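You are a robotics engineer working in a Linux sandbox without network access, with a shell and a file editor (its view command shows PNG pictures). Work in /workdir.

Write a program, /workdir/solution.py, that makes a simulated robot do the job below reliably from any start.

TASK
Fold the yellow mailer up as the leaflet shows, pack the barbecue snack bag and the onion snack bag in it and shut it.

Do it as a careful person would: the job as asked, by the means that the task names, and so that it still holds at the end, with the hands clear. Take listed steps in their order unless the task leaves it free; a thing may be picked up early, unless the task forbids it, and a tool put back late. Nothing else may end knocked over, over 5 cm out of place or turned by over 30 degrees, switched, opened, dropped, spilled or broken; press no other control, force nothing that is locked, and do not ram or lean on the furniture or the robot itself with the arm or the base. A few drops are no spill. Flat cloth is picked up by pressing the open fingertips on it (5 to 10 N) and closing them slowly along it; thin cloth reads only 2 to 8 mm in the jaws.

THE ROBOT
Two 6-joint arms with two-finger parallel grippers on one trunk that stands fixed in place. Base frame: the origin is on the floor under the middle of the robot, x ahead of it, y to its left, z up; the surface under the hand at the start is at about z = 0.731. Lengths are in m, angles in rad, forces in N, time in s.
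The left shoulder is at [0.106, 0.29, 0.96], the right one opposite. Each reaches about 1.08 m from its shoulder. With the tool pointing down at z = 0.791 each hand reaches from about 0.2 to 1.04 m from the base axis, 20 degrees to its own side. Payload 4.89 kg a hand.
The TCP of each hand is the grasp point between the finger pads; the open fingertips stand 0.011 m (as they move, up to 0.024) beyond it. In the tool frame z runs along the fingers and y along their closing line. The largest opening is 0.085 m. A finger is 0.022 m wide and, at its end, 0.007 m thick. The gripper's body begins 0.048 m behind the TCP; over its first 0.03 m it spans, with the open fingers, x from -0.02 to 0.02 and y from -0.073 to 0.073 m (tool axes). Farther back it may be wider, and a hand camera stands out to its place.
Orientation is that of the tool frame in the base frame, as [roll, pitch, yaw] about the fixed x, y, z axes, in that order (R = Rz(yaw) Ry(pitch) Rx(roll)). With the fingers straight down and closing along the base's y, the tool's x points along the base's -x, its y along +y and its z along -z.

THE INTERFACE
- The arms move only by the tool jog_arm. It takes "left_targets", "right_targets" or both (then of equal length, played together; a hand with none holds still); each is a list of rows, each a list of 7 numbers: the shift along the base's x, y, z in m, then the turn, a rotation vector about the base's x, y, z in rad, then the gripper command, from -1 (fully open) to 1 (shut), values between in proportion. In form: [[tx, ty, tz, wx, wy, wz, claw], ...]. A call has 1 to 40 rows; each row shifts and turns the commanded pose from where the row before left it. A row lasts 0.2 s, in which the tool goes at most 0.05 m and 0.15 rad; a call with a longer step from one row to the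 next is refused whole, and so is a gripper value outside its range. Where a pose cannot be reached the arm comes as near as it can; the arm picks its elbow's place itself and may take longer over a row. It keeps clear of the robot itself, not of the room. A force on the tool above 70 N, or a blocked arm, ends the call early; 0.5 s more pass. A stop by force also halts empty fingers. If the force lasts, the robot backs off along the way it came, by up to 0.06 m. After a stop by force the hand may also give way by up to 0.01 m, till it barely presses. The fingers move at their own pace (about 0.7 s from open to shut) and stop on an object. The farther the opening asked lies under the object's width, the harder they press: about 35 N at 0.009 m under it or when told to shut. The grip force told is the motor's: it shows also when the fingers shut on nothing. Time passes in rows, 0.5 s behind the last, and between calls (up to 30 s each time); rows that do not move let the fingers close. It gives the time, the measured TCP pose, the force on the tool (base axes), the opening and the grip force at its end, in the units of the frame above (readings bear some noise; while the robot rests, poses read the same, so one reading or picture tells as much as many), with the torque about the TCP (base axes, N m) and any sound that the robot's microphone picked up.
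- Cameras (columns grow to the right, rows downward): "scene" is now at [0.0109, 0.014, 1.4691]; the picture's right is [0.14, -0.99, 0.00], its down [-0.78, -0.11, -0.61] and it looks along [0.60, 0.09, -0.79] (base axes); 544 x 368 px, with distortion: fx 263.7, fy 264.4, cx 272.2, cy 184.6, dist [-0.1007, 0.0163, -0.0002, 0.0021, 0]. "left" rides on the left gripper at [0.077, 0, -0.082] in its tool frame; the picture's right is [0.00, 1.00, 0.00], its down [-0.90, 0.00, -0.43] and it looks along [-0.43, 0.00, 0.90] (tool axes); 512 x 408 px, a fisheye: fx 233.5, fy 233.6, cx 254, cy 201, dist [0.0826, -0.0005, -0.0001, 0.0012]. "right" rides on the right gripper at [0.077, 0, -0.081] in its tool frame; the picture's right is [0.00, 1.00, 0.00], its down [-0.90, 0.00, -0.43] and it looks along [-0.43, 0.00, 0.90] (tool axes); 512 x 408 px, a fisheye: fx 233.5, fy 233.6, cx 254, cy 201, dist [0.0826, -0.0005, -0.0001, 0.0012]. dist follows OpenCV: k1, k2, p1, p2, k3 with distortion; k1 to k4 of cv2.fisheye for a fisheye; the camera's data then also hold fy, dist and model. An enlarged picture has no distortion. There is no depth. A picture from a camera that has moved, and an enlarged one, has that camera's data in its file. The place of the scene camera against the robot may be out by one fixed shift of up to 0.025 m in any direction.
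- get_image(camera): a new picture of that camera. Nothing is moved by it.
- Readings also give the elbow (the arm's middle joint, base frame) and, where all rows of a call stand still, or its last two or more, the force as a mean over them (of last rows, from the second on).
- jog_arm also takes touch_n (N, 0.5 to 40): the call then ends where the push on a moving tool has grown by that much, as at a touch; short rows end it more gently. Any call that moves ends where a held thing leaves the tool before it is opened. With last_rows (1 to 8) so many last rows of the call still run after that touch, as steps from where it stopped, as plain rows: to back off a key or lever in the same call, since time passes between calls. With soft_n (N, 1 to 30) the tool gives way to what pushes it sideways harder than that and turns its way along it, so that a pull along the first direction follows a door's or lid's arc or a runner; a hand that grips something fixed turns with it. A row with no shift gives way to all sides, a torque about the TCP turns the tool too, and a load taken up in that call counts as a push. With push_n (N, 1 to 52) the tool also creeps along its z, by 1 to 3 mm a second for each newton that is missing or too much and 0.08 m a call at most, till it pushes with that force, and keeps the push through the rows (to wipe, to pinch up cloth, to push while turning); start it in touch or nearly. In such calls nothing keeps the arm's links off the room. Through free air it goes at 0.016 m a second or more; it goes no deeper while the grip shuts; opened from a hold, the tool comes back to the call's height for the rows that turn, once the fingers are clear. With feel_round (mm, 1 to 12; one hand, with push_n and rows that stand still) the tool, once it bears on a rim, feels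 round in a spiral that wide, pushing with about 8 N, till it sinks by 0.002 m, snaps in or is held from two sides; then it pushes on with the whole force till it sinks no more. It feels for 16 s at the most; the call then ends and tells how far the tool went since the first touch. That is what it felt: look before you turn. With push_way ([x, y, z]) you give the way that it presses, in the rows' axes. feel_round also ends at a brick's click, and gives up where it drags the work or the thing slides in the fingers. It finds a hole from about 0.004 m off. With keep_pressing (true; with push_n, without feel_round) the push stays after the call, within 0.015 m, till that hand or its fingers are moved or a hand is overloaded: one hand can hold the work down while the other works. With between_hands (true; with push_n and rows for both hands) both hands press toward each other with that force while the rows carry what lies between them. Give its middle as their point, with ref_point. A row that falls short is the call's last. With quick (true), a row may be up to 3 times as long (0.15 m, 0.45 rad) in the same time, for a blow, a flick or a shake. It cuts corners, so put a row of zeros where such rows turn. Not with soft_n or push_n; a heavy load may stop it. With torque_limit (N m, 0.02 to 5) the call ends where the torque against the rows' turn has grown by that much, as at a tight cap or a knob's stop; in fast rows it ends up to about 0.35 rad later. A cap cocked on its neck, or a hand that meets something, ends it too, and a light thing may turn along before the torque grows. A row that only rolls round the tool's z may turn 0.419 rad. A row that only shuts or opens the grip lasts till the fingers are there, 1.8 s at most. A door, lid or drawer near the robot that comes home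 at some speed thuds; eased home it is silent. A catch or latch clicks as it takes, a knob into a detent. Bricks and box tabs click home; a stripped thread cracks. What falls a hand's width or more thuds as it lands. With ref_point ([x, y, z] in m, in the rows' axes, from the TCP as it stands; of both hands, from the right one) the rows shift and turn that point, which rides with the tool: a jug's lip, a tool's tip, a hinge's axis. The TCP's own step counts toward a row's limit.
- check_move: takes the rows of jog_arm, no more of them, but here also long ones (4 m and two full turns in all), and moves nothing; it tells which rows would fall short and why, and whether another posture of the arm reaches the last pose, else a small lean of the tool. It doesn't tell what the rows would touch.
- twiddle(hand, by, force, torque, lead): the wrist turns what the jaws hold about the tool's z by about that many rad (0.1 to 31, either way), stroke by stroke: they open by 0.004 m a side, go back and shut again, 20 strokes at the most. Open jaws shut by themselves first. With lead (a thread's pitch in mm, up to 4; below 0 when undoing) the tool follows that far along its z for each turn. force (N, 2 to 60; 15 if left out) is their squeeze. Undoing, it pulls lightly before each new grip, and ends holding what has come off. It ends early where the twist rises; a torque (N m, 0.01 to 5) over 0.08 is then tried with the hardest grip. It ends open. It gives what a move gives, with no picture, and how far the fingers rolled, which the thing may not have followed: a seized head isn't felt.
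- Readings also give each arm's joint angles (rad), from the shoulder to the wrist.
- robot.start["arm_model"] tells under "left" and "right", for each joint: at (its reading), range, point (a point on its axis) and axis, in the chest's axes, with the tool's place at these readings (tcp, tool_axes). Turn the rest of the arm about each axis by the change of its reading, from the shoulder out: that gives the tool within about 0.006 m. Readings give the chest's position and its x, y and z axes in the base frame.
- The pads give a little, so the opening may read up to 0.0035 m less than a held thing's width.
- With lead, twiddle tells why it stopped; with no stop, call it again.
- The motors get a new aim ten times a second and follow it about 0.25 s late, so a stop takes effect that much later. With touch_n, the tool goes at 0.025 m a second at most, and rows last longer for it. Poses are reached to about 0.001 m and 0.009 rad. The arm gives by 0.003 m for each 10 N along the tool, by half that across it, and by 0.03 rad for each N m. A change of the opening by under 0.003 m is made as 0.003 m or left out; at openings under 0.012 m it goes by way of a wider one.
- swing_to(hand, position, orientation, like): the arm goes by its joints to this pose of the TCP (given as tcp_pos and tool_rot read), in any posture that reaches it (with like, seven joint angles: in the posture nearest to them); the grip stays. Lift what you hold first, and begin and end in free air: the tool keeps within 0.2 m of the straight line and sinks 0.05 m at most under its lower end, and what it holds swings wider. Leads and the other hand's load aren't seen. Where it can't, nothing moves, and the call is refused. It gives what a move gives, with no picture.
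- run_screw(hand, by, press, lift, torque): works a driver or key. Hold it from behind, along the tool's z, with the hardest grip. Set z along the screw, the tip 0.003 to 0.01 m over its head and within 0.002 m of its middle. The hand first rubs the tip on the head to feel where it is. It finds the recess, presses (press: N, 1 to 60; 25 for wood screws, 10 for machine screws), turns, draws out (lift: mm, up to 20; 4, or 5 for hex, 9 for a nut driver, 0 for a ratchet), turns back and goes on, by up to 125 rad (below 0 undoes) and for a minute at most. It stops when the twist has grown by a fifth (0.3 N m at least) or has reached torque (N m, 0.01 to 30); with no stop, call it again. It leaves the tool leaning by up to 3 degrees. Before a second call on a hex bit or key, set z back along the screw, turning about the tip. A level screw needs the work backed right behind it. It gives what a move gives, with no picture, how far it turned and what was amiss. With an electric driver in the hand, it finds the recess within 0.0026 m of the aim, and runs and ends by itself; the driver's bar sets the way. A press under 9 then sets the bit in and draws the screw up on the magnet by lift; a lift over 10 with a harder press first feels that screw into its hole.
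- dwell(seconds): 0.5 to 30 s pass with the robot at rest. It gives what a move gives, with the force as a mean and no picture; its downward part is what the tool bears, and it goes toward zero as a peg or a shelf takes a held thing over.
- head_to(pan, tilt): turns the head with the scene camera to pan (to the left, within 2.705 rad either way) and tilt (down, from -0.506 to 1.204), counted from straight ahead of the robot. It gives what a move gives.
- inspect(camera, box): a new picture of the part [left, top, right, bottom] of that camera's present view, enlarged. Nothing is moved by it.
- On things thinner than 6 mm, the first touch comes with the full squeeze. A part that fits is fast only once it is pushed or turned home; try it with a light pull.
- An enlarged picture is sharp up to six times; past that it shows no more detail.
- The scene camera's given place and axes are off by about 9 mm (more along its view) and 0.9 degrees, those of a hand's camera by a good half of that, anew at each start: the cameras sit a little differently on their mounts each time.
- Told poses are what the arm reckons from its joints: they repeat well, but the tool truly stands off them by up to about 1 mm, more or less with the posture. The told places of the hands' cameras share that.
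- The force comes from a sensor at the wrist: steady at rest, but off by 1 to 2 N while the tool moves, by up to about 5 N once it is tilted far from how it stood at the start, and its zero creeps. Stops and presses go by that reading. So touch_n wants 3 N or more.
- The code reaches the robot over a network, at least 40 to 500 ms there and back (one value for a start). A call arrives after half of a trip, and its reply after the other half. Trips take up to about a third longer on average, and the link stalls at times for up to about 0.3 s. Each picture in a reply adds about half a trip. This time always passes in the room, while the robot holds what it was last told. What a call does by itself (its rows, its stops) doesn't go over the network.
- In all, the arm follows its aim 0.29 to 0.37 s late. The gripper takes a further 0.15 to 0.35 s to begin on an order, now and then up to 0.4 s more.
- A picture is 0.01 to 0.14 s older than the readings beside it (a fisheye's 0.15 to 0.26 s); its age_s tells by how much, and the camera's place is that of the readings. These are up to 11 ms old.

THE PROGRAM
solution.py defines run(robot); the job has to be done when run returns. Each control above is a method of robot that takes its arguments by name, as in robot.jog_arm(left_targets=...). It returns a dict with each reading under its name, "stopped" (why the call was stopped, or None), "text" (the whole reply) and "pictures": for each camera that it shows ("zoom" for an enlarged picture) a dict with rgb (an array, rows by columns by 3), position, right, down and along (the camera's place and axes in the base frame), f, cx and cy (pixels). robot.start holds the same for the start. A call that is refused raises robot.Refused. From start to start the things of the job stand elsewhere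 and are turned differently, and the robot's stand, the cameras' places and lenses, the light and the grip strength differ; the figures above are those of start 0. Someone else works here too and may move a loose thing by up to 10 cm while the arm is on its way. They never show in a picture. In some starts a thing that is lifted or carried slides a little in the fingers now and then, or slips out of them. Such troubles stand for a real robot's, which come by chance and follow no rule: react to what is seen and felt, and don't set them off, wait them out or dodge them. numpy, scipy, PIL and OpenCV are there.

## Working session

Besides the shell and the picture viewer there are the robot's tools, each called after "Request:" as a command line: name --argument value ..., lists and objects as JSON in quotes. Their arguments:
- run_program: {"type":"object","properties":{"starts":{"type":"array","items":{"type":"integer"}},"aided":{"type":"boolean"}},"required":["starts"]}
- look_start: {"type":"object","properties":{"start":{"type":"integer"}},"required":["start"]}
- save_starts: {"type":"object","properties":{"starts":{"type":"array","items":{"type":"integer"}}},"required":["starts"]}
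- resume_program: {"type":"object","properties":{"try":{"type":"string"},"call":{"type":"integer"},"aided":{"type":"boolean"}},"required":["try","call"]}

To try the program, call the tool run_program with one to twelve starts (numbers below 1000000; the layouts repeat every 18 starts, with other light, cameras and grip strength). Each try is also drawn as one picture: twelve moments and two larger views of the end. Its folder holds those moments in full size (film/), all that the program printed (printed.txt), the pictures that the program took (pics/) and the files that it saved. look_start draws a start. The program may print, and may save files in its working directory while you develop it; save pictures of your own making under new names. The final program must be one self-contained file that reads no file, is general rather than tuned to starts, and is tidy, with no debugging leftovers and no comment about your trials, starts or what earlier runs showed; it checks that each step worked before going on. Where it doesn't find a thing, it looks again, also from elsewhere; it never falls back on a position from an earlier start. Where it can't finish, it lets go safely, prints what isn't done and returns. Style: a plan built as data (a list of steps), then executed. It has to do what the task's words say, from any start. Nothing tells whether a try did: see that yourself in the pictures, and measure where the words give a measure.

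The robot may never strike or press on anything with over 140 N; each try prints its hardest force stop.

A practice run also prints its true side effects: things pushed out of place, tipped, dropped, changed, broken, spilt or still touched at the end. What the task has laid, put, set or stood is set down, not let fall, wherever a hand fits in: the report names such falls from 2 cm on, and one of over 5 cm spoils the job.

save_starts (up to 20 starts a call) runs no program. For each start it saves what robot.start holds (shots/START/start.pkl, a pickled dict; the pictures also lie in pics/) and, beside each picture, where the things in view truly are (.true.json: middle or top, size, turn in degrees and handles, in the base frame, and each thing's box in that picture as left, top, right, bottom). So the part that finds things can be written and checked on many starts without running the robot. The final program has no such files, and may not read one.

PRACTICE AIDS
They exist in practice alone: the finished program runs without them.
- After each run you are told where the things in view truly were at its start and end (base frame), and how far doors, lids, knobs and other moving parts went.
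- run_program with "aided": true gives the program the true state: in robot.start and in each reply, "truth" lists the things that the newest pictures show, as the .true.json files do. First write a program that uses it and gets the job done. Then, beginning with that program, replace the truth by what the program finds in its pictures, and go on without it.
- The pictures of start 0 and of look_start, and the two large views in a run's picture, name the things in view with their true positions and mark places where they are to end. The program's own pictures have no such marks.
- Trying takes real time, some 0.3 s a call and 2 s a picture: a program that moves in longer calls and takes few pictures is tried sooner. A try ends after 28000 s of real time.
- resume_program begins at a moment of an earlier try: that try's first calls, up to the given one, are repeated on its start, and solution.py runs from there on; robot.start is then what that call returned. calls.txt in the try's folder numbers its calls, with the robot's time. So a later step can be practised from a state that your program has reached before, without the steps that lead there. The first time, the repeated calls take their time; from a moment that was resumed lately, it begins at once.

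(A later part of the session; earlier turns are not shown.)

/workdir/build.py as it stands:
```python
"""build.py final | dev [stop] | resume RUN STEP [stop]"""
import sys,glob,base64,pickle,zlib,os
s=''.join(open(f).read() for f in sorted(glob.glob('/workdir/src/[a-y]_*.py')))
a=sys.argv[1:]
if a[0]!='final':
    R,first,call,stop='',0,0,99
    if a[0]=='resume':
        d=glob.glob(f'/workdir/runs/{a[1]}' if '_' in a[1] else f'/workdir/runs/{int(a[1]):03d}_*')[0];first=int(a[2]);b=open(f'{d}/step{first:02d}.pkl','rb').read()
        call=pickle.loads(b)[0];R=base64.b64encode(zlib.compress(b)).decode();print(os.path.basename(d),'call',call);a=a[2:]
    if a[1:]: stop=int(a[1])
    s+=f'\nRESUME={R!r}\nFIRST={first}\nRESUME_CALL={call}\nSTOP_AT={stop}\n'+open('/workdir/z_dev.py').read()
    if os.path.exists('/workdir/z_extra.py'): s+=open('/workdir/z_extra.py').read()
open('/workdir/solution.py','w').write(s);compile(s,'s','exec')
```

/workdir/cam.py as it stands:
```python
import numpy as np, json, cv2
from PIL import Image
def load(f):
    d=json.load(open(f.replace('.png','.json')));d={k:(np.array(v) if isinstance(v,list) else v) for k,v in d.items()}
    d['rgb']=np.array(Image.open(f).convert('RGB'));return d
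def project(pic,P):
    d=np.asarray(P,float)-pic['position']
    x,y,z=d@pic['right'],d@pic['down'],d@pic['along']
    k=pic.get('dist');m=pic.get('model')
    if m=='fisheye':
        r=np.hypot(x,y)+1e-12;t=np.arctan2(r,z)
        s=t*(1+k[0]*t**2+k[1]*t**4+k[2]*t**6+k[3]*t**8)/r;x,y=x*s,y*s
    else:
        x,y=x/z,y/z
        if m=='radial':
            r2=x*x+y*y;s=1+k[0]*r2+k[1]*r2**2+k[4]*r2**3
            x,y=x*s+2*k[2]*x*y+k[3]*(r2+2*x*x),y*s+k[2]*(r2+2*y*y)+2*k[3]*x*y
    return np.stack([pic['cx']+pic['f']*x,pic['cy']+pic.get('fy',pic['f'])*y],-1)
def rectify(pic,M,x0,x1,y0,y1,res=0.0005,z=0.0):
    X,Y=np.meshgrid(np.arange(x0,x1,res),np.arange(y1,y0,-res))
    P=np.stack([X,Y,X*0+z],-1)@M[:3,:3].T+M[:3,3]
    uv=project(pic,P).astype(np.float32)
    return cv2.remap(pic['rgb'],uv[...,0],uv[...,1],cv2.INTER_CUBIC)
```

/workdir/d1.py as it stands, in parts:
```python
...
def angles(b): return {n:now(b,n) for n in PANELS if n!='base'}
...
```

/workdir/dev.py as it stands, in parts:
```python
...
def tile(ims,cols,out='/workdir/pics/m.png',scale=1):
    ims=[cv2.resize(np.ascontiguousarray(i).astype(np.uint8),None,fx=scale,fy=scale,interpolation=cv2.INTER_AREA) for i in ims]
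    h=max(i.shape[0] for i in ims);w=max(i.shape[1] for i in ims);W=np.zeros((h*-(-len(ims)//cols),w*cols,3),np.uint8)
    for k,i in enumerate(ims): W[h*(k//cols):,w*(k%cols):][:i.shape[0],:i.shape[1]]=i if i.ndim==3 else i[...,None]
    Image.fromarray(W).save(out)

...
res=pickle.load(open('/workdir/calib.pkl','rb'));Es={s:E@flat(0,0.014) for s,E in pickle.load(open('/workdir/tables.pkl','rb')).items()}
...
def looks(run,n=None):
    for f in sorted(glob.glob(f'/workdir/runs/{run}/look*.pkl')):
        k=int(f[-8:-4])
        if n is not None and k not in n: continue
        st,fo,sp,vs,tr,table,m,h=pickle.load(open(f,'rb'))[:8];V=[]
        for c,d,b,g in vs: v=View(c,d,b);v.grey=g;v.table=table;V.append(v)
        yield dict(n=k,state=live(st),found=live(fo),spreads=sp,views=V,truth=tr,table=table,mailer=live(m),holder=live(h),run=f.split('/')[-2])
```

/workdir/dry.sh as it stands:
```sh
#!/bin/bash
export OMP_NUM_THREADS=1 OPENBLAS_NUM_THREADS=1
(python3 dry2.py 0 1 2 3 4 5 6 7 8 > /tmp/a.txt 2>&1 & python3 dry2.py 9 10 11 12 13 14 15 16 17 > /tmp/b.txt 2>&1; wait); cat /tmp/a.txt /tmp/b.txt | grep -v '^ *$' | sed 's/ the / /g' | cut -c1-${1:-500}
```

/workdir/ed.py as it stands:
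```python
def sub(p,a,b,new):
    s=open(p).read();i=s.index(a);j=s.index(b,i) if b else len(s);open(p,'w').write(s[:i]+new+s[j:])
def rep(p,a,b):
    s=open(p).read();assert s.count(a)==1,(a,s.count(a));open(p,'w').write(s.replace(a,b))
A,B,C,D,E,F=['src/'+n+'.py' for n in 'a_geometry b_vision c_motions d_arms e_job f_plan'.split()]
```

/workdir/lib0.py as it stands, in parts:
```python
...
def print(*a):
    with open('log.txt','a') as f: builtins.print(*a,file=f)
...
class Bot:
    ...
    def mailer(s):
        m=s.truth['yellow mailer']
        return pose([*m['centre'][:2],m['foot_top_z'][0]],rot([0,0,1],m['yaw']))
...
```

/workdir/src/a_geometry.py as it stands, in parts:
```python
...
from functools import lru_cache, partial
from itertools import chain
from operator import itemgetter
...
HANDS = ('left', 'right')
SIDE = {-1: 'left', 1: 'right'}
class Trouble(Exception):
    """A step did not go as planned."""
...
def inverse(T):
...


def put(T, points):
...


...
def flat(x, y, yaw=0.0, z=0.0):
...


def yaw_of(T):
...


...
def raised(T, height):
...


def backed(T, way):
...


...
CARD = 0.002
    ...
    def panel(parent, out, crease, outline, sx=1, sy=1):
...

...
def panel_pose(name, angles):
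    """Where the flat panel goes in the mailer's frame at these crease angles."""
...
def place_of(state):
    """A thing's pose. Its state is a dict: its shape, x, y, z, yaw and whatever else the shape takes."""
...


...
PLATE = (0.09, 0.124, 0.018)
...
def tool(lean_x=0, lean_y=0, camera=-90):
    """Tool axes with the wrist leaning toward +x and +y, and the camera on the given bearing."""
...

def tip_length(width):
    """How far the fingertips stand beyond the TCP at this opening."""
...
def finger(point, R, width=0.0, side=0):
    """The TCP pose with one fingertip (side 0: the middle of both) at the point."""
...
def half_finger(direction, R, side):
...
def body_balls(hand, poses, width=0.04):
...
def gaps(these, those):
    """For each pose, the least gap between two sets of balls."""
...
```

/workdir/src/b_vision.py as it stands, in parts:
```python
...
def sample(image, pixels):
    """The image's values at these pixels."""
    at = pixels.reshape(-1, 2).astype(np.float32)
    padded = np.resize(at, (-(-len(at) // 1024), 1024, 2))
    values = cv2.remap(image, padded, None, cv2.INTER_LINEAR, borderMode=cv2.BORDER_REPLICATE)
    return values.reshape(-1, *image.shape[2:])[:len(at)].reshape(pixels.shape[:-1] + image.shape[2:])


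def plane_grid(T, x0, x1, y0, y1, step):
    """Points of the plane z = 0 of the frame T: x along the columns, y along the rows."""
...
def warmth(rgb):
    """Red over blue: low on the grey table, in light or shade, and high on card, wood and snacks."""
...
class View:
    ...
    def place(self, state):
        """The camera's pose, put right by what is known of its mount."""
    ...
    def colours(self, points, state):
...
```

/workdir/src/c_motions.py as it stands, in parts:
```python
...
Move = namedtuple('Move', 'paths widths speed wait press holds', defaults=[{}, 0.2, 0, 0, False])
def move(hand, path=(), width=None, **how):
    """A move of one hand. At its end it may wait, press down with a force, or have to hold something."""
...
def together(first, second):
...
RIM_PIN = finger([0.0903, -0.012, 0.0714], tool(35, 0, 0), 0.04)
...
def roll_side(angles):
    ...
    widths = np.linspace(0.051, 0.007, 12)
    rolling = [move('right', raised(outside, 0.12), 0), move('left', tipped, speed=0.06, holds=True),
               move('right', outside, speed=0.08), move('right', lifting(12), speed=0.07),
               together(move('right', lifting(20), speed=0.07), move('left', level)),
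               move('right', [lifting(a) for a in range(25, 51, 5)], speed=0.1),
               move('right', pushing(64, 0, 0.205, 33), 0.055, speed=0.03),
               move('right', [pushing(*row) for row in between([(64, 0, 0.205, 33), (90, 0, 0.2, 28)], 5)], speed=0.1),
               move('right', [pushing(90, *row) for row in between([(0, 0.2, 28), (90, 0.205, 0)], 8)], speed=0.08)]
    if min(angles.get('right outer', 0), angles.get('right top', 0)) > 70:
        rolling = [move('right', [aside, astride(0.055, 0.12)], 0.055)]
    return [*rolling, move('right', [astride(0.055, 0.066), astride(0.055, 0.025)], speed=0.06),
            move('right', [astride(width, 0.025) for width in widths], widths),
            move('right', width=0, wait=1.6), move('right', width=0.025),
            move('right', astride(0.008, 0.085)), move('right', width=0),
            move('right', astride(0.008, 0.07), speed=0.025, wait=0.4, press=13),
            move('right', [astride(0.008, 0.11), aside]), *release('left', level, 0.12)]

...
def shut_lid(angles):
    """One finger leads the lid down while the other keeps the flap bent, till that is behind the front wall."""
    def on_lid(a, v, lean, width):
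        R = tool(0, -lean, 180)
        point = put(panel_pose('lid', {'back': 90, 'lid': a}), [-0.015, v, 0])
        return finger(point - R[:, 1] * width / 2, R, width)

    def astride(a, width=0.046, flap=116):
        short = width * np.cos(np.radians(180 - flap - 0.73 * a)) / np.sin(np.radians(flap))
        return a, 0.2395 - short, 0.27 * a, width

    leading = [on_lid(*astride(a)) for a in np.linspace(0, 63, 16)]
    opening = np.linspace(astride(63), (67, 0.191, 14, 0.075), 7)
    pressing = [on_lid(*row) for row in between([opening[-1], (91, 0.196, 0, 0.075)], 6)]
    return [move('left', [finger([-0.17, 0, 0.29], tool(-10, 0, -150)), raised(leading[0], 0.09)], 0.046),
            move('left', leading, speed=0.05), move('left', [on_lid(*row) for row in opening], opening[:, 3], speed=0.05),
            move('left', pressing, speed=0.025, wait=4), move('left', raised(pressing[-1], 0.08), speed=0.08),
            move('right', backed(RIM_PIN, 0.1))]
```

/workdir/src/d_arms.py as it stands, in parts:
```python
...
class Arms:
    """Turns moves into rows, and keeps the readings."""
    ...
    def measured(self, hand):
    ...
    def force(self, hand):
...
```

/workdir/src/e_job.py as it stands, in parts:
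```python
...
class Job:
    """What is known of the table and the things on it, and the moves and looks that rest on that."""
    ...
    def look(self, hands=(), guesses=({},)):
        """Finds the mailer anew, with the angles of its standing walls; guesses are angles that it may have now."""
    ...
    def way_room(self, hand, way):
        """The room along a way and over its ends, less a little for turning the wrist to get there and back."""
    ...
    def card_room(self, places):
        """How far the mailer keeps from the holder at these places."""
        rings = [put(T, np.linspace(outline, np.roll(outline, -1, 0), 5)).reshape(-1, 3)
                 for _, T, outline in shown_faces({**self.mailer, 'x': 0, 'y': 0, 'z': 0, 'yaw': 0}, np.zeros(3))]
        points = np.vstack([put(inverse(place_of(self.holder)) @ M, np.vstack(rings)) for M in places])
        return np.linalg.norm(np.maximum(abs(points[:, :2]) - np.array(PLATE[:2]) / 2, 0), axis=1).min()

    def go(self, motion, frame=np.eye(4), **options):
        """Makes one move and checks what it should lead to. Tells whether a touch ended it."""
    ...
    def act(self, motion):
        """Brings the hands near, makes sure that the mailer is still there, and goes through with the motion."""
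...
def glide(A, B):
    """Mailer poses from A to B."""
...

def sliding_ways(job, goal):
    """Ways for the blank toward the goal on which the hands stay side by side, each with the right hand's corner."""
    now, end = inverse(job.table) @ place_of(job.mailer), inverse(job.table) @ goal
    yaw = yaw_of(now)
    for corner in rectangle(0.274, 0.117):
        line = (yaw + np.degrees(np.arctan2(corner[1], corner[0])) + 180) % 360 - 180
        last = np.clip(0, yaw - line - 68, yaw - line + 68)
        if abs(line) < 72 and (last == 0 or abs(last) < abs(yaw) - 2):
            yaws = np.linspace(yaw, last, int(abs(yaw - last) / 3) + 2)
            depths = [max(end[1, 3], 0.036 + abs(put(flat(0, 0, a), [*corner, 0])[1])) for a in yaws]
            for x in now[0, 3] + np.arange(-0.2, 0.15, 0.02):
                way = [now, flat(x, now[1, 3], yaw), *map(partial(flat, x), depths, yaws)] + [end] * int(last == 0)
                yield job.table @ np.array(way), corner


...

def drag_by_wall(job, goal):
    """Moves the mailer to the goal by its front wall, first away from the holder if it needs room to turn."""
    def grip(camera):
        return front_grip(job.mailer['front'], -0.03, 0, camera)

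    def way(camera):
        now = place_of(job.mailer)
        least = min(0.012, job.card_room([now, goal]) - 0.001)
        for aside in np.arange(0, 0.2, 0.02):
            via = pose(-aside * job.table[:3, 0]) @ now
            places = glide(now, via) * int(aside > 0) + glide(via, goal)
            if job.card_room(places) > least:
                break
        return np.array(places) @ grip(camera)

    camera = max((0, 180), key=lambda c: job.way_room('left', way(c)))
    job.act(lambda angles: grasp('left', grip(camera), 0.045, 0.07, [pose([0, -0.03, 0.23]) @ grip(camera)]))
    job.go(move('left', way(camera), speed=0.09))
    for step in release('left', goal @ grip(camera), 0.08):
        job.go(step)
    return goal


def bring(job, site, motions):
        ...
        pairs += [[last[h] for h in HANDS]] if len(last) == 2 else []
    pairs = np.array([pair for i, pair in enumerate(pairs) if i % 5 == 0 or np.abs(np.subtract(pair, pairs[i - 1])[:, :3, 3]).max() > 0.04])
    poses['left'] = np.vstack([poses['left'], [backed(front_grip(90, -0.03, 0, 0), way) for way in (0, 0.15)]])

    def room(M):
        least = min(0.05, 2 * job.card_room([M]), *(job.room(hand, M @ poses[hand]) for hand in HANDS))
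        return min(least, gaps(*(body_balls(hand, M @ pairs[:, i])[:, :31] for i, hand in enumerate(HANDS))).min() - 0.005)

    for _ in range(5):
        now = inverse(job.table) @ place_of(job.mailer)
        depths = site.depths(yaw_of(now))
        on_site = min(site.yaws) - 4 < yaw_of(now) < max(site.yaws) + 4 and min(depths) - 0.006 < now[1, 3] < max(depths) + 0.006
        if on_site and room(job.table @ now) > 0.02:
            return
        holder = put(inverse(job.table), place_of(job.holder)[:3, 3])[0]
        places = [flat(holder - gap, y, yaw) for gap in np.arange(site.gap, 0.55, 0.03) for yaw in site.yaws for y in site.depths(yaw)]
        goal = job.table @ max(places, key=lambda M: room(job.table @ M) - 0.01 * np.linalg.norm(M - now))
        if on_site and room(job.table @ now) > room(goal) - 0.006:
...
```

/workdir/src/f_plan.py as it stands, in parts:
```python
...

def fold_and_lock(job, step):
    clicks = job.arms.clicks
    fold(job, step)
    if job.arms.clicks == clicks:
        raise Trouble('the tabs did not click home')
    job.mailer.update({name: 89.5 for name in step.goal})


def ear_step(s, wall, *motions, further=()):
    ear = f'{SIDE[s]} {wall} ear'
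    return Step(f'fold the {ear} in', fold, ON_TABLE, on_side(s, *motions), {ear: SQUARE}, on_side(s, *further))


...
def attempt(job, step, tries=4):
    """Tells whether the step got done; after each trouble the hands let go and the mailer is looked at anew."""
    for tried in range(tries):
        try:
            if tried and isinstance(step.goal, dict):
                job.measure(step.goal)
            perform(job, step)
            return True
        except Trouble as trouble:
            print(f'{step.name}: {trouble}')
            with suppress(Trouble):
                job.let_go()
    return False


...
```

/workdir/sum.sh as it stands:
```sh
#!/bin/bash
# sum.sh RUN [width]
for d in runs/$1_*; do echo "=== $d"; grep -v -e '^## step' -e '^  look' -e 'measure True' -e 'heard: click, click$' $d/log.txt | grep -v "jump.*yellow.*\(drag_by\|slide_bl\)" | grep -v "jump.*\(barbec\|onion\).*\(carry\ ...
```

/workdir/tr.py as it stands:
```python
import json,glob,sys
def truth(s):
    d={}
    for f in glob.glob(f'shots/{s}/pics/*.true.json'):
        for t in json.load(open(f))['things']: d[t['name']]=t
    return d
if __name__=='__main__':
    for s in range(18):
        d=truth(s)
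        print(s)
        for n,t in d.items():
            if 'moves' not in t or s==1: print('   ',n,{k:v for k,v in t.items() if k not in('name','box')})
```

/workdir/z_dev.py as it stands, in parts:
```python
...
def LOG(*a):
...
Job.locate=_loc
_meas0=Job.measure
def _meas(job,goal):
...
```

```bash
cd /workdir && grep -n -A3 "^drag\|-2 \| drag" runs/003_start17/printed.txt | cut -c1-250 | tail -8; cat > z_extra.py <<'EOF'

def perform(job,step):
    a=job.arms;job.look();A=place_of(job.mailer);B=job.table@flat(0.003,0.12,0)
    def trial(name,goal,pts,z,press,speed,hover=None):
        job.look();M=place_of(job.mailer)
        tips={h:finger([*p,z],tool(0,0,-90)) for h,p in zip(HANDS,pts)}
        both=lambda places,z,**how:together(*(move(h,places@raised(tips[h],z),0,**how) for h in HANDS))
        try:
            job.go(both(M,0.1));job.go(both(M,0.008,speed=0.08));job.go(both(M,-0.0012,speed=0.02,press=press));F0=[a.force(h) for h in HANDS]
            for h in HANDS: tips[h][2,3]=(a.aim[h] if hover is None else a.measured(h))[2,3]-job.mailer['z']+(hover or 0)
            job.go(both(M,0));job.go(both(np.array(glide(M,goal)),0,speed=speed))
        except Trouble as e: LOG('T',e)
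        F1=[a.force(h) for h in HANDS];job.go(Move({h:[raised(a.aim[h],0.1)] for h in HANDS}));job.look()
        D=inverse(goal)@place_of(job.mailer);LOG('RESULT',name,1000*D[:2,3],round(yaw_of(D),1),*F0,*F1)
    on=[(-0.14,0),(0.14,0)]
    trial('fric',B,on,CARD,4,0.04);trial('fric',A,on,CARD,4,0.04)
    c=np.array([0.137+0.0075,0.0585+0.011]);m=c*[1,-1]
    trial('bad .1',B,[-c,c],0,5,0.04,0.0001);trial('good .6',A,[-c,c],0,5,0.04,0.0006)
    trial('bad .6',B,[-c,c],0,5,0.04,0.0006);trial('good .1',A,[-c,c],0,5,0.04,0.0001)
    raise SystemExit
EOF
python3 build.py resume 050_start30 1
```

```text
56:-2 left [ 0.0001 -0.001   0.0257] F [-0.1 -1.3  5.7] w 0.0 20.4
57-   > ["left joints allow a turn about the tool's z of: [3.142, -2.967]"]
58-rest left [ 0.0001 -0.001   0.0257] F [ 0.  -1.4  5.8] w 0.0 20.9
59- t=17.4 [0.522, 0.227, 0.722] -92.0 0 {}
--
61:drag left [-0.0289 -0.0028  0.0256] F [ 2.7 -0.7  6.4] w 0.0 21.2
62- t=20.0 [0.523, 0.247, 0.722] -93.0 0 {}
63-37.058412313461304
050_start30 call 25
```

Request:
resume_program --try "050_start30" --call 25 --aided true

```text
start 30: the program ran to its end; ended at 127 s after 65 calls; force stops 0; side effects: none; picture: runs/051_start30/film.png
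truly, at the start (base frame, m): yellow mailer middle [0.679, -0.007, 0.729], turned -142.0 degrees; barbecue snack bag middle [0.609, -0.357, 0.795], turned 64.0 degrees; yellow mailer inside top [0.681, -0.011, 0.73], turned -142.0 degrees; onion snack bag middle [0.55, -0.328, 0.795], turned 64.0 degrees; yellow mailer front wall middle [0.623, 0.065, 0.729], turned to 0.0 degrees (shut 90.0, open 0.0); yellow mailer left front ear middle [0.709, 0.13, 0.729], turned to -0.0 degrees (shut 90.0, open 0.0); wooden bag holder middle [0.579, -0.342, 0.752], turned 64.0 degrees; yellow mailer right front ear middle [0.538, -0.002, 0.729], turned to -0.0 degrees (shut 90.0, open 0.0); bag spout middle [0.716, -0.564, 0.761], turned -103.0 degrees; yellow mailer left outer wall middle [0.775, 0.067, 0.729], turned to -0.0 degrees (shut 90.0, open 0.0); yellow mailer left wall top middle [0.806, 0.091, 0.729], turned to 0.0 degrees (shut 90.0, open 0.0); yellow mailer right lid wing middle [0.708, -0.216, 0.729], turned to 0.0 degrees (shut 90.0, open 0.0); yellow mailer left inner wall middle [0.836, 0.114, 0.729], turned to 0.0 degrees (shut 90.0, open 0.0); spacer sleeve middle [0.754, -0.645, 0.795], turned -103.0 degrees; yellow mailer right outer wall middle [0.582, -0.082, 0.729], turned to -0.0 degrees (shut 90.0, open 0.0); yellow mailer right back ear middle [0.648, -0.145, 0.729], turned to 0.0 degrees (shut 90.0, open 0.0)
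truly, at the end (base frame, m): yellow mailer middle [0.682, -0.005, 0.729], turned -142.0 degrees; barbecue snack bag middle [0.609, -0.357, 0.795], turned 64.0 degrees; yellow mailer inside top [0.684, -0.008, 0.73], turned -142.0 degrees; onion snack bag middle [0.55, -0.328, 0.795], turned 64.0 degrees; yellow mailer left front ear middle [0.711, 0.133, 0.729], turned to -0.0 degrees (shut 90.0, open 0.0); yellow mailer right back ear middle [0.653, -0.143, 0.729], turned to 0.0 degrees (shut 90.0, open 0.0); yellow mailer right wall top middle [0.556, -0.105, 0.729], turned to 0.1 degrees (shut 90.0, open 0.0); yellow mailer left wall top middle [0.808, 0.094, 0.729], turned to 0.1 degrees (shut 90.0, open 0.0); yellow mailer left outer wall middle [0.778, 0.07, 0.729], turned to -0.0 degrees (shut 90.0, open 0.0); yellow mailer right outer wall middle [0.586, -0.081, 0.729], turned to -0.0 degrees (shut 90.0, open 0.0); yellow mailer right inner wall middle [0.526, -0.128, 0.729], turned to -0.0 degrees (shut 90.0, open 0.0); yellow mailer left inner wall middle [0.838, 0.117, 0.729], turned to -0.0 degrees (shut 90.0, open 0.0); yellow mailer right lid wing middle [0.713, -0.214, 0.729], turned to 0.0 degrees (shut 90.0, open 0.0); yellow mailer front wall middle [0.625, 0.067, 0.729], turned to 0.0 degrees (shut 90.0, open 0.0); yellow mailer back wall middle [0.739, -0.078, 0.729], turned to -0.0 degrees (shut 90.0, open 0.0); yellow mailer left back ear middle [0.823, -0.009, 0.729], turned to 0.0 degrees (shut 90.0, open 0.0)
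truly, parts that move: yellow mailer front wall turns from 90 (shut) to 0 (open) degrees: 0 at the start, 0 to 0 on the way, 0 at the end; yellow mailer left front ear turns from 90 (shut) to 0 (open) degrees: -0 at the start, -0 to -0 on the way, -0 at the end; yellow mailer right front ear turns from 90 (shut) to 0 (open) degrees: -0 at the start, -0 to -0 on the way, 0 at the end; yellow mailer left outer wall turns from 90 (shut) to 0 (open) degrees: -0 at the start, -0 to -0 on the way, -0 at the end; yellow mailer left wall top turns from 90 (shut) to 0 (open) degrees: 0 at the start, 0 to 0.1 on the way, 0.1 at the end; yellow mailer right lid wing turns from 90 (shut) to 0 (open) degrees: 0 at the start, 0 to 0 on the way, 0 at the end; yellow mailer left inner wall turns from 90 (shut) to 0 (open) degrees: 0 at the start, 0 to 0 on the way, -0 at the end; yellow mailer right outer wall turns from 90 (shut) to 0 (open) degrees: -0 at the start, -0 to -0 on the way, -0 at the end
```

```bash
cd /workdir && grep -v "look\|jump" runs/051_start30/log.txt | cut -c1-250
```

```text
RESULT fric [ -3.172 -10.491] -17.8 [-0.3 -0.1  2.5] [-0.4 -0.4  1.8] [1.1 0.3 3.4] [-0.9  0.7  2.2]
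RESULT fric [  3.254 -19.075] 8.3 [0.2 0.3 2.2] [0.2 0.  3.1] [-1.3  1.2  2.2] [-0.2 -0.6  2.9]
RESULT bad .1 [-4.372  9.989] -9.5 [-0.9  0.3  4.7] [-0.4 -0.7  5.4] [0.2 0.7 2.6] [-1.9 -0.9  3.3]
RESULT good .6 [-4.551  0.292] 0.6 [-0.7  0.3  4.7] [-0.6 -0.3  5.1] [-0.7  0.3  0.3] [ 0.5 -0.5 -0.2]
RESULT bad .6 [-5.904 15.63 ] -11.9 [-0.1  0.3  2.7] [-1.  -0.5  5.3] [0.6 1.8 2.6] [-0.8 -1.7  3.6]
RESULT good .1 [-3.636  0.451] 0.6 [-0.4  0.3  2.9] [-1.  -0.4  4.7] [-0.3 -0.1  0.1] [ 0.1 -0.3  0.4]
END t=126 
BAGS ('bar', array([275., 231.,  67.]), 26, 0) ('oni', array([304., 172.,  67.]), 26, 0)
```

```bash
cd /workdir && cat > t6.py <<'EOF'
exec(open('dev.py').read())
for n in range(18):
    G=inverse(Es[n])@place_of(res[n]);t=truth(n)['wooden bag holder'];H=put(inverse(Es[n]),t['centre'])
    print(n,'gap %.2f depth %.3f yaw %d'%(H[0]-G[0,3],G[1,3],yaw_of(G)),'notch',put(G,[[-.1235,.134,0],[.1235,.134,0]])[:,1].round(2),'holder depth %.2f'%H[1])
EOF
python3 t6.py; python3 - <<'EOF'
s=open('/workdir/z_extra.py').read()
s=s[:s.index("    on=[")]+'''    c=np.array([0.1235,0.134]);m=c*[-1,1];C=job.table@flat(0.05,0.17,0)
    for sq in(0,0.004):
        for g in(B,C,B,A): trial('notch %s'%sq,g,[m,c],0,5,0.05,0.0005,sq)
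    raise SystemExit
'''
s=s.replace("hover=None):","hover=None,sq=0):").replace("            job.go(both(M,0));","            LOG('tipz',[1000*(tips[h][2,3]-tip_length(0)-hover) for h in HANDS]);job.go(both(M,0));tips['left'][0,3]+=sq;tips['right'][0,3]-=sq;job.go(both(M,0));")
open('/workdir/z_extra.py','w').write(s)
EOF
python3 build.py resume 050_start30 1
```

```text
0 gap 0.29 depth 0.150 yaw 60 notch [0.11 0.32] holder depth 0.22
1 gap 0.28 depth 0.142 yaw -5 notch [0.29 0.26] holder depth 0.18
2 gap 0.36 depth 0.174 yaw -6 notch [0.32 0.29] holder depth 0.12
3 gap 0.31 depth 0.190 yaw -49 notch [0.37 0.18] holder depth 0.15
4 gap 0.39 depth 0.190 yaw -1 notch [0.33 0.32] holder depth 0.17
5 gap 0.29 depth 0.158 yaw 56 notch [0.13 0.34] holder depth 0.24
6 gap 0.39 depth 0.166 yaw -61 notch [0.34 0.12] holder depth 0.15
7 gap 0.34 depth 0.118 yaw -11 notch [0.27 0.23] holder depth 0.11
8 gap 0.40 depth 0.210 yaw -39 notch [0.39 0.23] holder depth 0.15
9 gap 0.33 depth 0.146 yaw -26 notch [0.32 0.21] holder depth 0.21
10 gap 0.33 depth 0.166 yaw -123 notch [ 0.2  -0.01] holder depth 0.19
11 gap 0.42 depth 0.178 yaw -23 notch [0.35 0.25] holder depth 0.15
12 gap 0.35 depth 0.166 yaw -38 notch [0.35 0.19] holder depth 0.15
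13 gap 0.30 depth 0.158 yaw -8 notch [0.31 0.27] holder depth 0.18
14 gap 0.33 depth 0.186 yaw -19 notch [0.35 0.27] holder depth 0.15
15 gap 0.43 depth 0.178 yaw -43 notch [0.36 0.19] holder depth 0.12
16 gap 0.34 depth 0.158 yaw 66 notch [0.1  0.32] holder depth 0.20
17 gap 0.35 depth 0.170 yaw -6 notch [0.32 0.29] holder depth 0.14
050_start30 call 25
```

Request:
resume_program --try "050_start30" --call 25

```text
start 30: the program ran to its end; ended at 169 s after 95 calls; force stops 0; side effects: none; picture: runs/052_start30/film.png
truly, at the start (base frame, m): yellow mailer middle [0.679, -0.007, 0.729], turned -142.0 degrees; barbecue snack bag middle [0.609, -0.357, 0.795], turned 64.0 degrees; yellow mailer inside top [0.681, -0.011, 0.73], turned -142.0 degrees; onion snack bag middle [0.55, -0.328, 0.795], turned 64.0 degrees; yellow mailer front wall middle [0.623, 0.065, 0.729], turned to 0.0 degrees (shut 90.0, open 0.0); yellow mailer left front ear middle [0.709, 0.13, 0.729], turned to -0.0 degrees (shut 90.0, open 0.0); wooden bag holder middle [0.579, -0.342, 0.752], turned 64.0 degrees; yellow mailer right front ear middle [0.538, -0.002, 0.729], turned to -0.0 degrees (shut 90.0, open 0.0); bag spout middle [0.716, -0.564, 0.761], turned -103.0 degrees; yellow mailer left outer wall middle [0.775, 0.067, 0.729], turned to -0.0 degrees (shut 90.0, open 0.0); yellow mailer left wall top middle [0.806, 0.091, 0.729], turned to 0.0 degrees (shut 90.0, open 0.0); yellow mailer right lid wing middle [0.708, -0.216, 0.729], turned to 0.0 degrees (shut 90.0, open 0.0); yellow mailer left inner wall middle [0.836, 0.114, 0.729], turned to 0.0 degrees (shut 90.0, open 0.0); spacer sleeve middle [0.754, -0.645, 0.795], turned -103.0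 degrees; yellow mailer right outer wall middle [0.582, -0.082, 0.729], turned to -0.0 degrees (shut 90.0, open 0.0); yellow mailer right back ear middle [0.648, -0.145, 0.729], turned to 0.0 degrees (shut 90.0, open 0.0)
truly, at the end (base frame, m): yellow mailer middle [0.675, 0.012, 0.729], turned -116.0 degrees; barbecue snack bag middle [0.609, -0.357, 0.795], turned 64.0 degrees; yellow mailer inside top [0.679, 0.011, 0.73], turned -116.0 degrees; onion snack bag middle [0.55, -0.328, 0.795], turned 64.0 degrees; yellow mailer lid middle [0.84, -0.068, 0.729], turned to 0.0 degrees (shut 90.0, open 0.0); yellow mailer left lid wing middle [0.886, 0.026, 0.729], turned to 0.0 degrees (shut 90.0, open 0.0); yellow mailer right back ear middle [0.709, -0.125, 0.729], turned to -0.0 degrees (shut 90.0, open 0.0); yellow mailer right inner wall middle [0.588, -0.165, 0.729], turned to -0.0 degrees (shut 90.0, open 0.0); yellow mailer right wall top middle [0.605, -0.132, 0.729], turned to 0.0 degrees (shut 90.0, open 0.0); yellow mailer back wall middle [0.758, -0.028, 0.729], turned to -0.0 degrees (shut 90.0, open 0.0); yellow mailer tuck flap middle [0.918, -0.107, 0.729], turned to 0.0 degrees (shut 90.0, open 0.0); yellow mailer right outer wall middle [0.622, -0.097, 0.729], turned to 0.0 degrees (shut 90.0, open 0.0); yellow mailer left back ear middle [0.804, 0.07, 0.729], turned to -0.0 degrees (shut 90.0, open 0.0); yellow mailer right lid wing middle [0.794, -0.162, 0.729], turned to 0.0 degrees (shut 90.0, open 0.0); wooden bag holder middle [0.579, -0.342, 0.752], turned 64.0 degrees; yellow mailer right front ear middle [0.547, -0.045, 0.729], turned to 0.0 degrees (shut 90.0, open 0.0)
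truly, parts that move: yellow mailer front wall turns from 90 (shut) to 0 (open) degrees: 0 at the start, 0 to 0 on the way, -0 at the end; yellow mailer left front ear turns from 90 (shut) to 0 (open) degrees: -0 at the start, -0 to -0 on the way, 0 at the end; yellow mailer right front ear turns from 90 (shut) to 0 (open) degrees: -0 at the start, -0 to -0 on the way, 0 at the end; yellow mailer left outer wall turns from 90 (shut) to 0 (open) degrees: -0 at the start, -0 to -0 on the way, -0 at the end; yellow mailer left wall top turns from 90 (shut) to 0 (open) degrees: 0 at the start, 0 to 0 on the way, 0 at the end; yellow mailer right lid wing turns from 90 (shut) to 0 (open) degrees: 0 at the start, 0 to 0 on the way, 0 at the end; yellow mailer left inner wall turns from 90 (shut) to 0 (open) degrees: 0 at the start, 0 to 0 on the way, -0 at the end; yellow mailer right outer wall turns from 90 (shut) to 0 (open) degrees: -0 at the start, -0 to -0 on the way, 0 at the end
```

```bash
cd /workdir && grep -v "look\|jump" runs/052_start30/log.txt | cut -c1-250
```

```text
     > 28 F [0.5, 0.2] w 0.0 0.0 left hand out of reach, approached as far as the arm can: row 11 (row 11: joint 3 at its end (1 is at the shoulder); short by 0.007 m and 0.017 rad)
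tipz [np.float64(2.0998469420248913), np.float64(-0.3001530579750662)]
RESULT notch 0 [-14.878  45.433] -28.0 [0.2 0.5 3.8] [-0.6 -0.7  5.1] [-0.1 -0.3  0. ] [-0.9 -1.1  2.3]
tipz [np.float64(2.1998469420248803), np.float64(-0.4001530579750552)]
RESULT notch 0 [-43.142   2.486] -19.6 [-0.3  0.1  3.7] [-0.5 -0.3  4.7] [ 0.  -0.2 -0.5] [-1.4  0.3  2.5]
tipz [np.float64(1.8998469420249136), np.float64(-0.7001530579751332)]
RESULT notch 0 [-15.282  44.518] -17.6 [0.  0.  4.2] [-0.9 -0.2  4.1] [-0.2  0.  -0.1] [-0.4 -1.3  2.6]
tipz [np.float64(1.7998469420249246), np.float64(-0.2001530579750772)]
RESULT notch 0 [-12.596 -12.244] 21.5 [-0.6  0.2  4.2] [-1.  -0.6  4.4] [0.  0.2 0. ] [0.  0.1 0.1]
tipz [np.float64(0.9998469420249017), np.float64(-0.6001530579751442)]
RESULT notch 0.004 [-23.925  39.725] -16.8 [-0.7 -0.2  3. ] [0.2 0.  3.2] [ 0.2  0.3 -0.2] [ 0.  -1.2  2.8]
tipz [np.float64(1.8998469420249136), np.float64(-0.5001530579750442)]
RESULT notch 0.004 [-51.944  -1.975] -11.8 [-0.5  0.5  3.9] [-0.4 -0.2  5. ] [-0.1  0.6 -0.2] [-0.9  1.5  2.5]
tipz [np.float64(0.4998469420249567), np.float64(-0.5001530579750442)]
RESULT notch 0.004 [-15.937  38.207] -12.7 [-0.9  0.9  4.2] [-0.8  0.   4.3] [ 0.3  0.1 -0.2] [ 0.8 -1.4  2.6]
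tipz [np.float64(0.7998469420249237), np.float64(-0.4001530579750552)]
RESULT notch 0.004 [ -9.026 -17.76 ] 26.2 [0.1 0.5 3.2] [0.2 0.1 2.9] [0.1 0.1 0. ] [0.3 0.5 0.2]
END t=168 
```

```bash
cd /workdir && rm -f z_extra.py && python3 - <<'EOF'
exec(open('ed.py').read())
sub(E,"def sliding_ways","def drag_by_wall",'''def pushing_tip(job, hand, s, way):
    """The hand's room on the blank's way, and its pose in the corner behind side panel s."""
    travel = sum(put(inverse(A) @ B, [s * 0.145, 0, 0])[1] for A, B in zip(way, way[1:]))
    corner = np.array([s * 0.137, -np.copysign(0.0585, travel)])
    options = [finger([*(corner + np.sign(corner) * half_finger(np.eye(3)[:2], R, 0)), 0], R)
               for R in (tool(0, 0, bearing) for bearing in (-90, 0, 90, 180))]
    return max(((job.way_room(hand, way @ T), T) for T in options), key=itemgetter(0))


def slides(job, goal):
    """Rated ways for the blank to the goal or to a stop before it, each with the poses of the hands."""
    now = place_of(job.mailer)
    x, yaw = put(inverse(job.table), now[:3, 3])[0], yaw_of(inverse(job.table) @ now)
    stops = [job.table @ flat(x + aside, 0.16, yaw * part) for aside in (-0.14, -0.08, -0.03, 0.05) for part in (1, 0.7, 0.4)]
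    for stop in [goal, *stops]:
        way = np.array(glide(now, stop))
        crowding = min(0.012, job.card_room([now, goal])) - job.card_room([*way, *glide(stop, goal)])
        for hands in (HANDS, HANDS[::-1]):
            rooms, tips = zip(*(pushing_tip(job, hand, s, way) for s, hand in zip(SIDE, hands)))
            gap = gaps(*(body_balls(hand, way @ T) for hand, T in zip(hands, tips))).min()
            left_to_do = (stop is not goal) + abs(yaw_of(inverse(goal) @ stop)) / 60
            yield min(0.015 - 3 * max(crowding, 0), gap - 0.04, *rooms) + 0.02 * min(rooms) - 0.004 * left_to_do, way, dict(zip(hands, tips))


def slide_blank(job, goal):
    """Pushes the flat blank toward the goal with a fingertip behind each side panel."""
    _, way, tips = max(slides(job, goal), key=itemgetter(0))

    def both(places, z, **how):
        return together(*(move(hand, places @ raised(tips[hand], z), 0, **how) for hand in HANDS))

    here = np.eye(4)
    job.act(lambda angles: [both([raised(here, 0.11), here], 0.05), both(here, 0.008, speed=0.08),
                            both(here, -0.0012, speed=0.02, wait=0.4)])
    # A fingertip that rubs on the table jams, so the tips stay just over where they felt it.
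    for hand in HANDS:
        tips[hand][2, 3] = max(job.arms.measured(hand)[2, 3] - job.mailer['z'], tips[hand][2, 3] - 0.0003)
    job.go(both(place_of(job.mailer), 0.0005))
    job.go(both(way[1:], 0.0005, speed=0.05))
    job.go(both(way[-1], 0.06))
    return way[-1]


''')
rep(E,"        return np.linalg.norm(np.maximum(abs(points[:, :2]) - np.array(PLATE[:2]) / 2, 0), axis=1).min()",
"        return (abs(points[:, :2]) - np.array(PLATE[:2]) / 2).max(1).min()")
sub(F,"def fold_and_lock","def ear_step",'''def fold_and_lock(job, step):
    for motion in step.motions:
        job.act(motion)
    if job.arms.clicks < 2:
        raise Trouble('the tabs did not click home')
    job.look(HANDS, [dict.fromkeys(step.goal, 89.5)])


''')
rep(F,"""    for tried in range(tries):
""","""    job.arms.clicks = 0
    for tried in range(tries):
""")
rep(C,"""            move('left', pressing, speed=0.025, wait=4), move('left', raised(pressing[-1], 0.08), speed=0.08),
            move('right', backed(RIM_PIN, 0.1))]""","""            move('left', pressing, speed=0.025, press=5), move('left', wait=4),
            move('left', raised(pressing[-1], 0.08), speed=0.08), move('right', backed(RIM_PIN, 0.1))]""")
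rep(C,"    if min(angles.get('right outer', 0), angles.get('right top', 0)) > 70:","    if angles.get('right outer', 0) > 70 and angles['right top'] + angles['right inner'] > 140:")
s=open('z_dev.py').read()
s=s.replace("_meas0=Job.measure","""_press0=Arms.press
def _press(self,hand,force):
    f=self.force(hand)[2];z=self.aim[hand][2,3]
    try: _press0(self,hand,force)
    finally: LOG('  press %s %.1f -> %.1f of %.1f dz %.1f'%(hand,f,self.force(hand)[2],force,1000*(self.aim[hand][2,3]-z)))
Arms.press=_press
_meas0=Job.measure""");open('z_dev.py','w').write(s)
EOF
sed -i "s/-e '^  look'/-e '^  look' -e '^  press'/" sum.sh; ./dry.sh 260; grep -n "36[3-9]\|37[0-2]" runs/050_start25/log.txt | cut -c1-120 | tail -4
```

```text
TROUBLE raise front wa:slide_blank right hand cannot reach there
0 104s cpu 1 0.43,0.16,24 0.51,0.16,17 0.54,0.16,17 0.57,0.16,17
     raise front wa:park r joint -36; raise front wa:slide_blank r joint 5; raise front wa:act5 r joint -12
1 607s cpu 5 0.36,0.16,-2 0.38,0.10,0 | 0.41,0.21,-138 | 0.45,0.13,-8 | | 0.33,0.09,-32 | | | | | | | | | |
2 587s cpu 4 0.38,0.09,0 | 0.53,0.16,-124 | 0.54,0.09,-8 | | 0.54,0.09,16 | | | | | | | | | |
TROUBLE raise front wa:act1 right hand cannot reach there
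3 29s cpu 0 
4 610s cpu 5 0.38,0.09,0 | 0.41,0.21,-138 | 0.51,0.13,-8 | | 0.42,0.09,-24 | | | | 0.30,0.09,-24 | | | | | |
     raise front wa:act1 r joint -7
TROUBLE raise front wa:slide_blank right hand cannot reach there
5 104s cpu 1 0.43,0.16,23 0.57,0.16,9 0.60,0.16,9 0.63,0.16,9
     raise front wa:park r joint -45; raise front wa:act4 r joint 1; raise front wa:slide_blank r joint -2; raise front wa:act5 r joint -20
6 608s cpu 5 0.34,0.16,-62 0.35,0.10,0 | 0.44,0.16,-124 | 0.45,0.09,-16 | | 0.39,0.09,-24 | | | | | | | | | |
     raise front wa:act2 l room 2; raise front wa:slide_blank l room 2
7 612s cpu 6 0.38,0.09,0 | 0.53,0.21,-138 | 0.45,0.13,-8 | | 0.54,0.09,16 | | | | 0.36,0.13,-16 | | | | | |
8 639s cpu 9 0.41,0.10,0 | 0.47,0.16,-124 | 0.45,0.09,0 | | 0.45,0.09,16 | 0.39,0.09,24 | 0.45,0.09,-8 | | 0.30,0.09,-8 | | | | | |
     raise front wa:act1 l joint -6; raise front wa:act1 l room -31; raise front wa:slide_blank l room -30
9 598s cpu 4 0.32,0.10,0 | 0.47,0.16,-124 | 0.33,0.09,-16 | | 0.33,0.09,-24 | | | | | | | | | |
TROUBLE raise front wa:park mailer does not come to its place
10 100s cpu 1 0.36,0.16,-123 0.44,0.16,-123 0.47,0.16,-123 0.50,0.16,-123 0.53,0.16,-123
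     raise front wa:park r joint -17
11 596s cpu 4 0.32,0.09,0 | 0.53,0.21,-138 | 0.54,0.13,-8 | | 0.39,0.09,-32 | | | | | | | | | |
12 605s cpu 5 0.35,0.10,0 | 0.53,0.16,-124 | 0.51,0.09,-8 | | 0.54,0.09,16 | | | | 0.51,0.09,16 | | | | | |
     raise front wa:act1 l room 11; raise front wa:slide_blank l room 11
13 577s cpu 3 0.38,0.09,0 | 0.41,0.16,-124 | 0.42,0.09,-16 | | | | | | | | | | | |
14 632s cpu 8 0.32,0.09,0 | 0.47,0.21,-138 | 0.45,0.17,-8 | 0.54,0.17,0 | 0.33,0.09,-32 | | | | 0.27,0.13,-40 | | | | | |
     raise front wa:act3 r trunk 9; raise back wal:act3 r trunk 13; left front ear:act3 l trunk 8; right back ear:act2 r room 7
15 606s cpu 4 0.38,0.16,-44 0.53,0.10,0 | 0.53,0.16,-124 | 0.54,0.09,-16 | | 0.54,0.09,16 | | | | | | | | | |
16 594s cpu 3 0.48,0.16,27 0.53,0.10,0 | 0.41,0.19,-131 | 0.42,0.09,-16 | | | | | | | | | | | |
17 609s cpu 6 0.44,0.09,0 | 0.44,0.21,-138 | 0.54,0.17,0 | | 0.54,0.13,16 | | | | 0.36,0.17,-16 | | | | | |
     raise front wa:act3 arms1/25 14; raise front wa:act3 arms0/23 15; raise front wa:act3 r trunk 9; raise back wal:act3 r trunk 14
44:  look 172 t=367 mailer  288/292 moved 0.8 err 1.2 -1.6 0.1 yaw 0.4 back=90
88:  look 319 t=652 mailer  213/262 375/427 335/372 moved 3.0 err 2.3 -0.3 0.1 yaw 0.8 front=87 back=90 | LbackE=90 Linn
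102:  look 363 t=749 mailer  191/191 moved 0.6 err 0.9 -1.3 0.1 yaw 0.2 back=91
103:  look 372 t=768 mailer  134/134 227/227 258/261 moved 1.2 err 0.4 -1.2 0.1 yaw -0.1 front=89 back=92 | front=89 Lfr
```

```bash
cd /workdir && python3 - <<'EOF'
exec(open('ed.py').read())
sub(E,"def pushing_tip","def slide_blank",'''def pushing_tip(job, hand, s, way):
    """A rating, and the hand's pose in a corner of side panel s: if it has room there, the one behind the panel."""
    travel = sum(put(inverse(A) @ B, [s * 0.145, 0, 0])[1] for A, B in zip(way, way[1:]))
    options = []
    for ahead, bearing in product((False, True), (-90, 0, 90, 180)):
        corner, R = np.array([s * 0.137, np.copysign(0.0585, travel if ahead else -travel)]), tool(0, 0, bearing)
        T = finger([*(corner + np.sign(corner) * half_finger(np.eye(3)[:2], R, 0)), 0], R)
        room = job.way_room(hand, way @ T)
        options.append((min(room, 0.015) + 0.02 * room - 0.007 * ahead, T))
    return max(options, key=itemgetter(0))


def slides(job, goal):
    """Rated ways for the blank to the goal or to a stop before it, each with the poses of the hands."""
    now = place_of(job.mailer)
    x, yaw = put(inverse(goal), now[:3, 3])[0], yaw_of(inverse(goal) @ now)
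    stops = [goal @ flat(x + aside, min(0.065, abs(yaw * part) / 900), yaw * part)
             for aside, part in product((-0.14, -0.08, -0.03, 0.05), (0.85, 0.6, 0.3, 0))]
    for stop in [goal, *stops]:
        way = np.array(glide(now, stop))
        crowding = max(0, min(0.012, job.card_room([now, goal])) - job.card_room(way))
        left_to_do = (stop is not goal) + abs(yaw_of(inverse(goal) @ stop)) / 20
        for hands in (HANDS, HANDS[::-1]):
            ratings, tips = zip(*(pushing_tip(job, hand, s, way) for s, hand in zip(SIDE, hands)))
            gap = gaps(*(body_balls(hand, way @ T) for hand, T in zip(hands, tips))).min()
            yield sum(ratings) + min(gap - 0.05, 0) - 3 * crowding - 0.008 * left_to_do, way, dict(zip(hands, tips))


''')
rep(A,"from itertools import chain","from itertools import chain, product")
EOF
./dry.sh 200 | cut -d'|' -f1
```

```text
0 619s cpu 6 0.32,0.09,0 
     raise front wa:slide_blank l trunk 12
1 594s cpu 4 0.38,0.10,0 
2 587s cpu 4 0.38,0.09,0 
3 610s cpu 6 0.32,0.09,0 
4 608s cpu 5 0.38,0.09,0 
5 612s cpu 6 0.37,0.10,0 
6 594s cpu 4 0.38,0.10,0 
7 612s cpu 6 0.38,0.09,0 
8 640s cpu 9 0.41,0.10,0 
9 598s cpu 4 0.32,0.10,0 
10 636s cpu 6 0.36,0.16,-105 0.44,0.16,-89 0.47,0.09,0 
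     raise front wa:act3 arms14/23 -31; raise front wa:slide_blank arms14/23 22
11 596s cpu 4 0.32,0.09,0 
12 605s cpu 6 0.35,0.10,0 
     raise front wa:act1 l room 11; raise front wa:slide_blank l room 11
13 577s cpu 3 0.38,0.09,0 
14 632s cpu 8 0.32,0.09,0 
     raise front wa:act3 r trunk 9; raise back wal:act3 r trunk 13; left front ear:act3 l trunk 8; right back ear:act2 r room 7
15 590s cpu 4 0.53,0.10,0 
16 581s cpu 3 0.53,0.10,0 
17 609s cpu 6 0.44,0.09,0 
     raise front wa:act3 arms1/25 14; raise front wa:act3 arms0/23 15; raise front wa:act3 r trunk 9; raise back wal:act3 r trunk 14
```

```bash
cd /workdir && python3 - <<'EOF'
exec(open('ed.py').read())
sub(E,"        for hands in (HANDS, HANDS[::-1]):","def slide_blank",'''        for sides in ((-1, 1), (1, -1)):
            ratings, (left, right) = zip(*(pushing_tip(job, hand, s, way) for hand, s in zip(HANDS, sides)))
            crossing = max(0, 0.08 - ((way @ (right - left))[:, :3, 3] @ job.table[:3, 0]).min())
            yield sum(ratings) - crossing - 3 * crowding - 0.008 * left_to_do, way, {'left': left, 'right': right}


''')
EOF
python3 dry2.py 0 3 5 6 8 10 16 | cut -d'|' -f1 | cut -c1-200
```

```text
0 619s cpu 6 0.32,0.09,0 
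     raise front wa:slide_blank l trunk 12
3 610s cpu 6 0.32,0.09,0 
     
5 612s cpu 6 0.37,0.10,0 
     
6 594s cpu 4 0.38,0.10,0 
     
8 640s cpu 9 0.41,0.10,0 
     
10 649s cpu 6 0.36,0.16,-105 0.39,0.16,-89 0.53,0.15,-54 0.47,0.09,0 
     raise front wa:park r joint -21; raise front wa:act4 l room 10; raise front wa:slide_blank l room 10
16 581s cpu 3 0.53,0.10,0 
     
```

```bash
cd /workdir && sed -i 's/    for _ in range(5):\n        now = inverse/XX/' src/e_job.py && python3 - <<'EOF'
exec(open('ed.py').read())
rep(E,"    for _ in range(5):\n        now = inverse","    for _ in range(7):\n        now = inverse")
EOF
cat > t6.py <<'EOF'
exec(open('dev.py').read())
ims=[]
for r in('050_start18','050_start25','050_start27','050_start29','050_start30','046_start10','046_start14','046_start17'):
  out=[]
  for L in looks(r):
    if len(L['views'])==2 and L['state']['shape'] is mailer_shape:
        v=L['views'][1];st=L['found'];e=put(inverse(place_of(st)),v.place(st)[:3,3])
        if abs(e[0])>0.02: continue
        g=plane_grid(raised(place_of(st),0.02),-0.075,0.075,-0.05,0.05,0.001);c=v.colours(g,st);w=warmth(c)-v.grey
        card=np.median(warmth(v.colours(plane_grid(place_of(st)@panel_pose('back',st),-0.06,0.06,0.11,0.125,0.005),st)))-v.grey
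        out.append((round(card,2),np.percentile(w,[10,25,50,75,90]).round(2),[(w<f*card).sum()//100 for f in(.5,.6,.7)]))
        ims.append(np.vstack([c,np.dstack([(w<0.6*card)*255]*3)]))
  print(r,e.round(3),*out)
tile(ims,8,scale=1.2)
EOF
python3 t6.py | sed 's/np.int64//g;s/np.float32//g;s/, dtype=float32//g;s/array//g'
```

```text
050_start18 [ 0.008 -0.119  0.244] ((1.23), ([0.38, 0.52, 0.88, 0.96, 1.09]), [(47), (54), (67)]) ((1.18), ([0.26, 0.35, 0.44, 0.88, 1.07]), [(91), (96), (103)])
050_start25 [ 0.001 -0.109  0.239] ((1.61), ([0.44, 0.59, 1.09, 1.22, 1.43]), [(52), (58), (86)]) ((1.58), ([0.24, 0.41, 0.53, 1.09, 1.4 ]), [(98), (102), (113)])
050_start27 [ 0.    -0.11   0.239] ((1.88), ([0.41, 0.49, 1.4 , 1.59, 1.89]), [(58), (63), (68)]) ((1.77), ([0.23, 0.31, 0.42, 1.39, 1.73]), [(99), (102), (106)])
050_start29 [-0.006 -0.112  0.248] ((1.81), ([0.38, 0.49, 0.99, 1.11, 1.31]), [(63), (106), (127)]) ((1.68), ([0.18, 0.33, 0.42, 1.  , 1.27]), [(101), (113), (128)])
050_start30 [-0.003 -0.105  0.245] ((0.98), ([0.27, 0.33, 0.83, 0.95, 1.05]), [(54), (58), (61)]) ((0.94), ([0.11, 0.2 , 0.29, 0.83, 0.98]), [(94), (97), (100)])
046_start10 [-0.002 -0.116  0.243] ((2.07), ([0.36, 0.43, 1.12, 1.28, 1.52]), [(66), (105), (127)]) ((1.86), ([0.19, 0.28, 0.37, 1.12, 1.47]), [(103), (112), (125)])
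046_start14 [ 0.007 -0.112  0.242] ((1.27), ([0.32, 0.41, 0.92, 1.02, 1.15]), [(53), (57), (67)]) ((1.2), ([0.18, 0.28, 0.35, 0.91, 1.1 ]), [(95), (98), (103)])
046_start17 [ 0.002 -0.106  0.248] ((2.07), ([0.43, 0.51, 1.32, 1.51, 1.72]), [(62), (68), (97)]) ((1.95), ([0.24, 0.36, 0.45, 1.27, 1.55]), [(103), (108), (120)])
```

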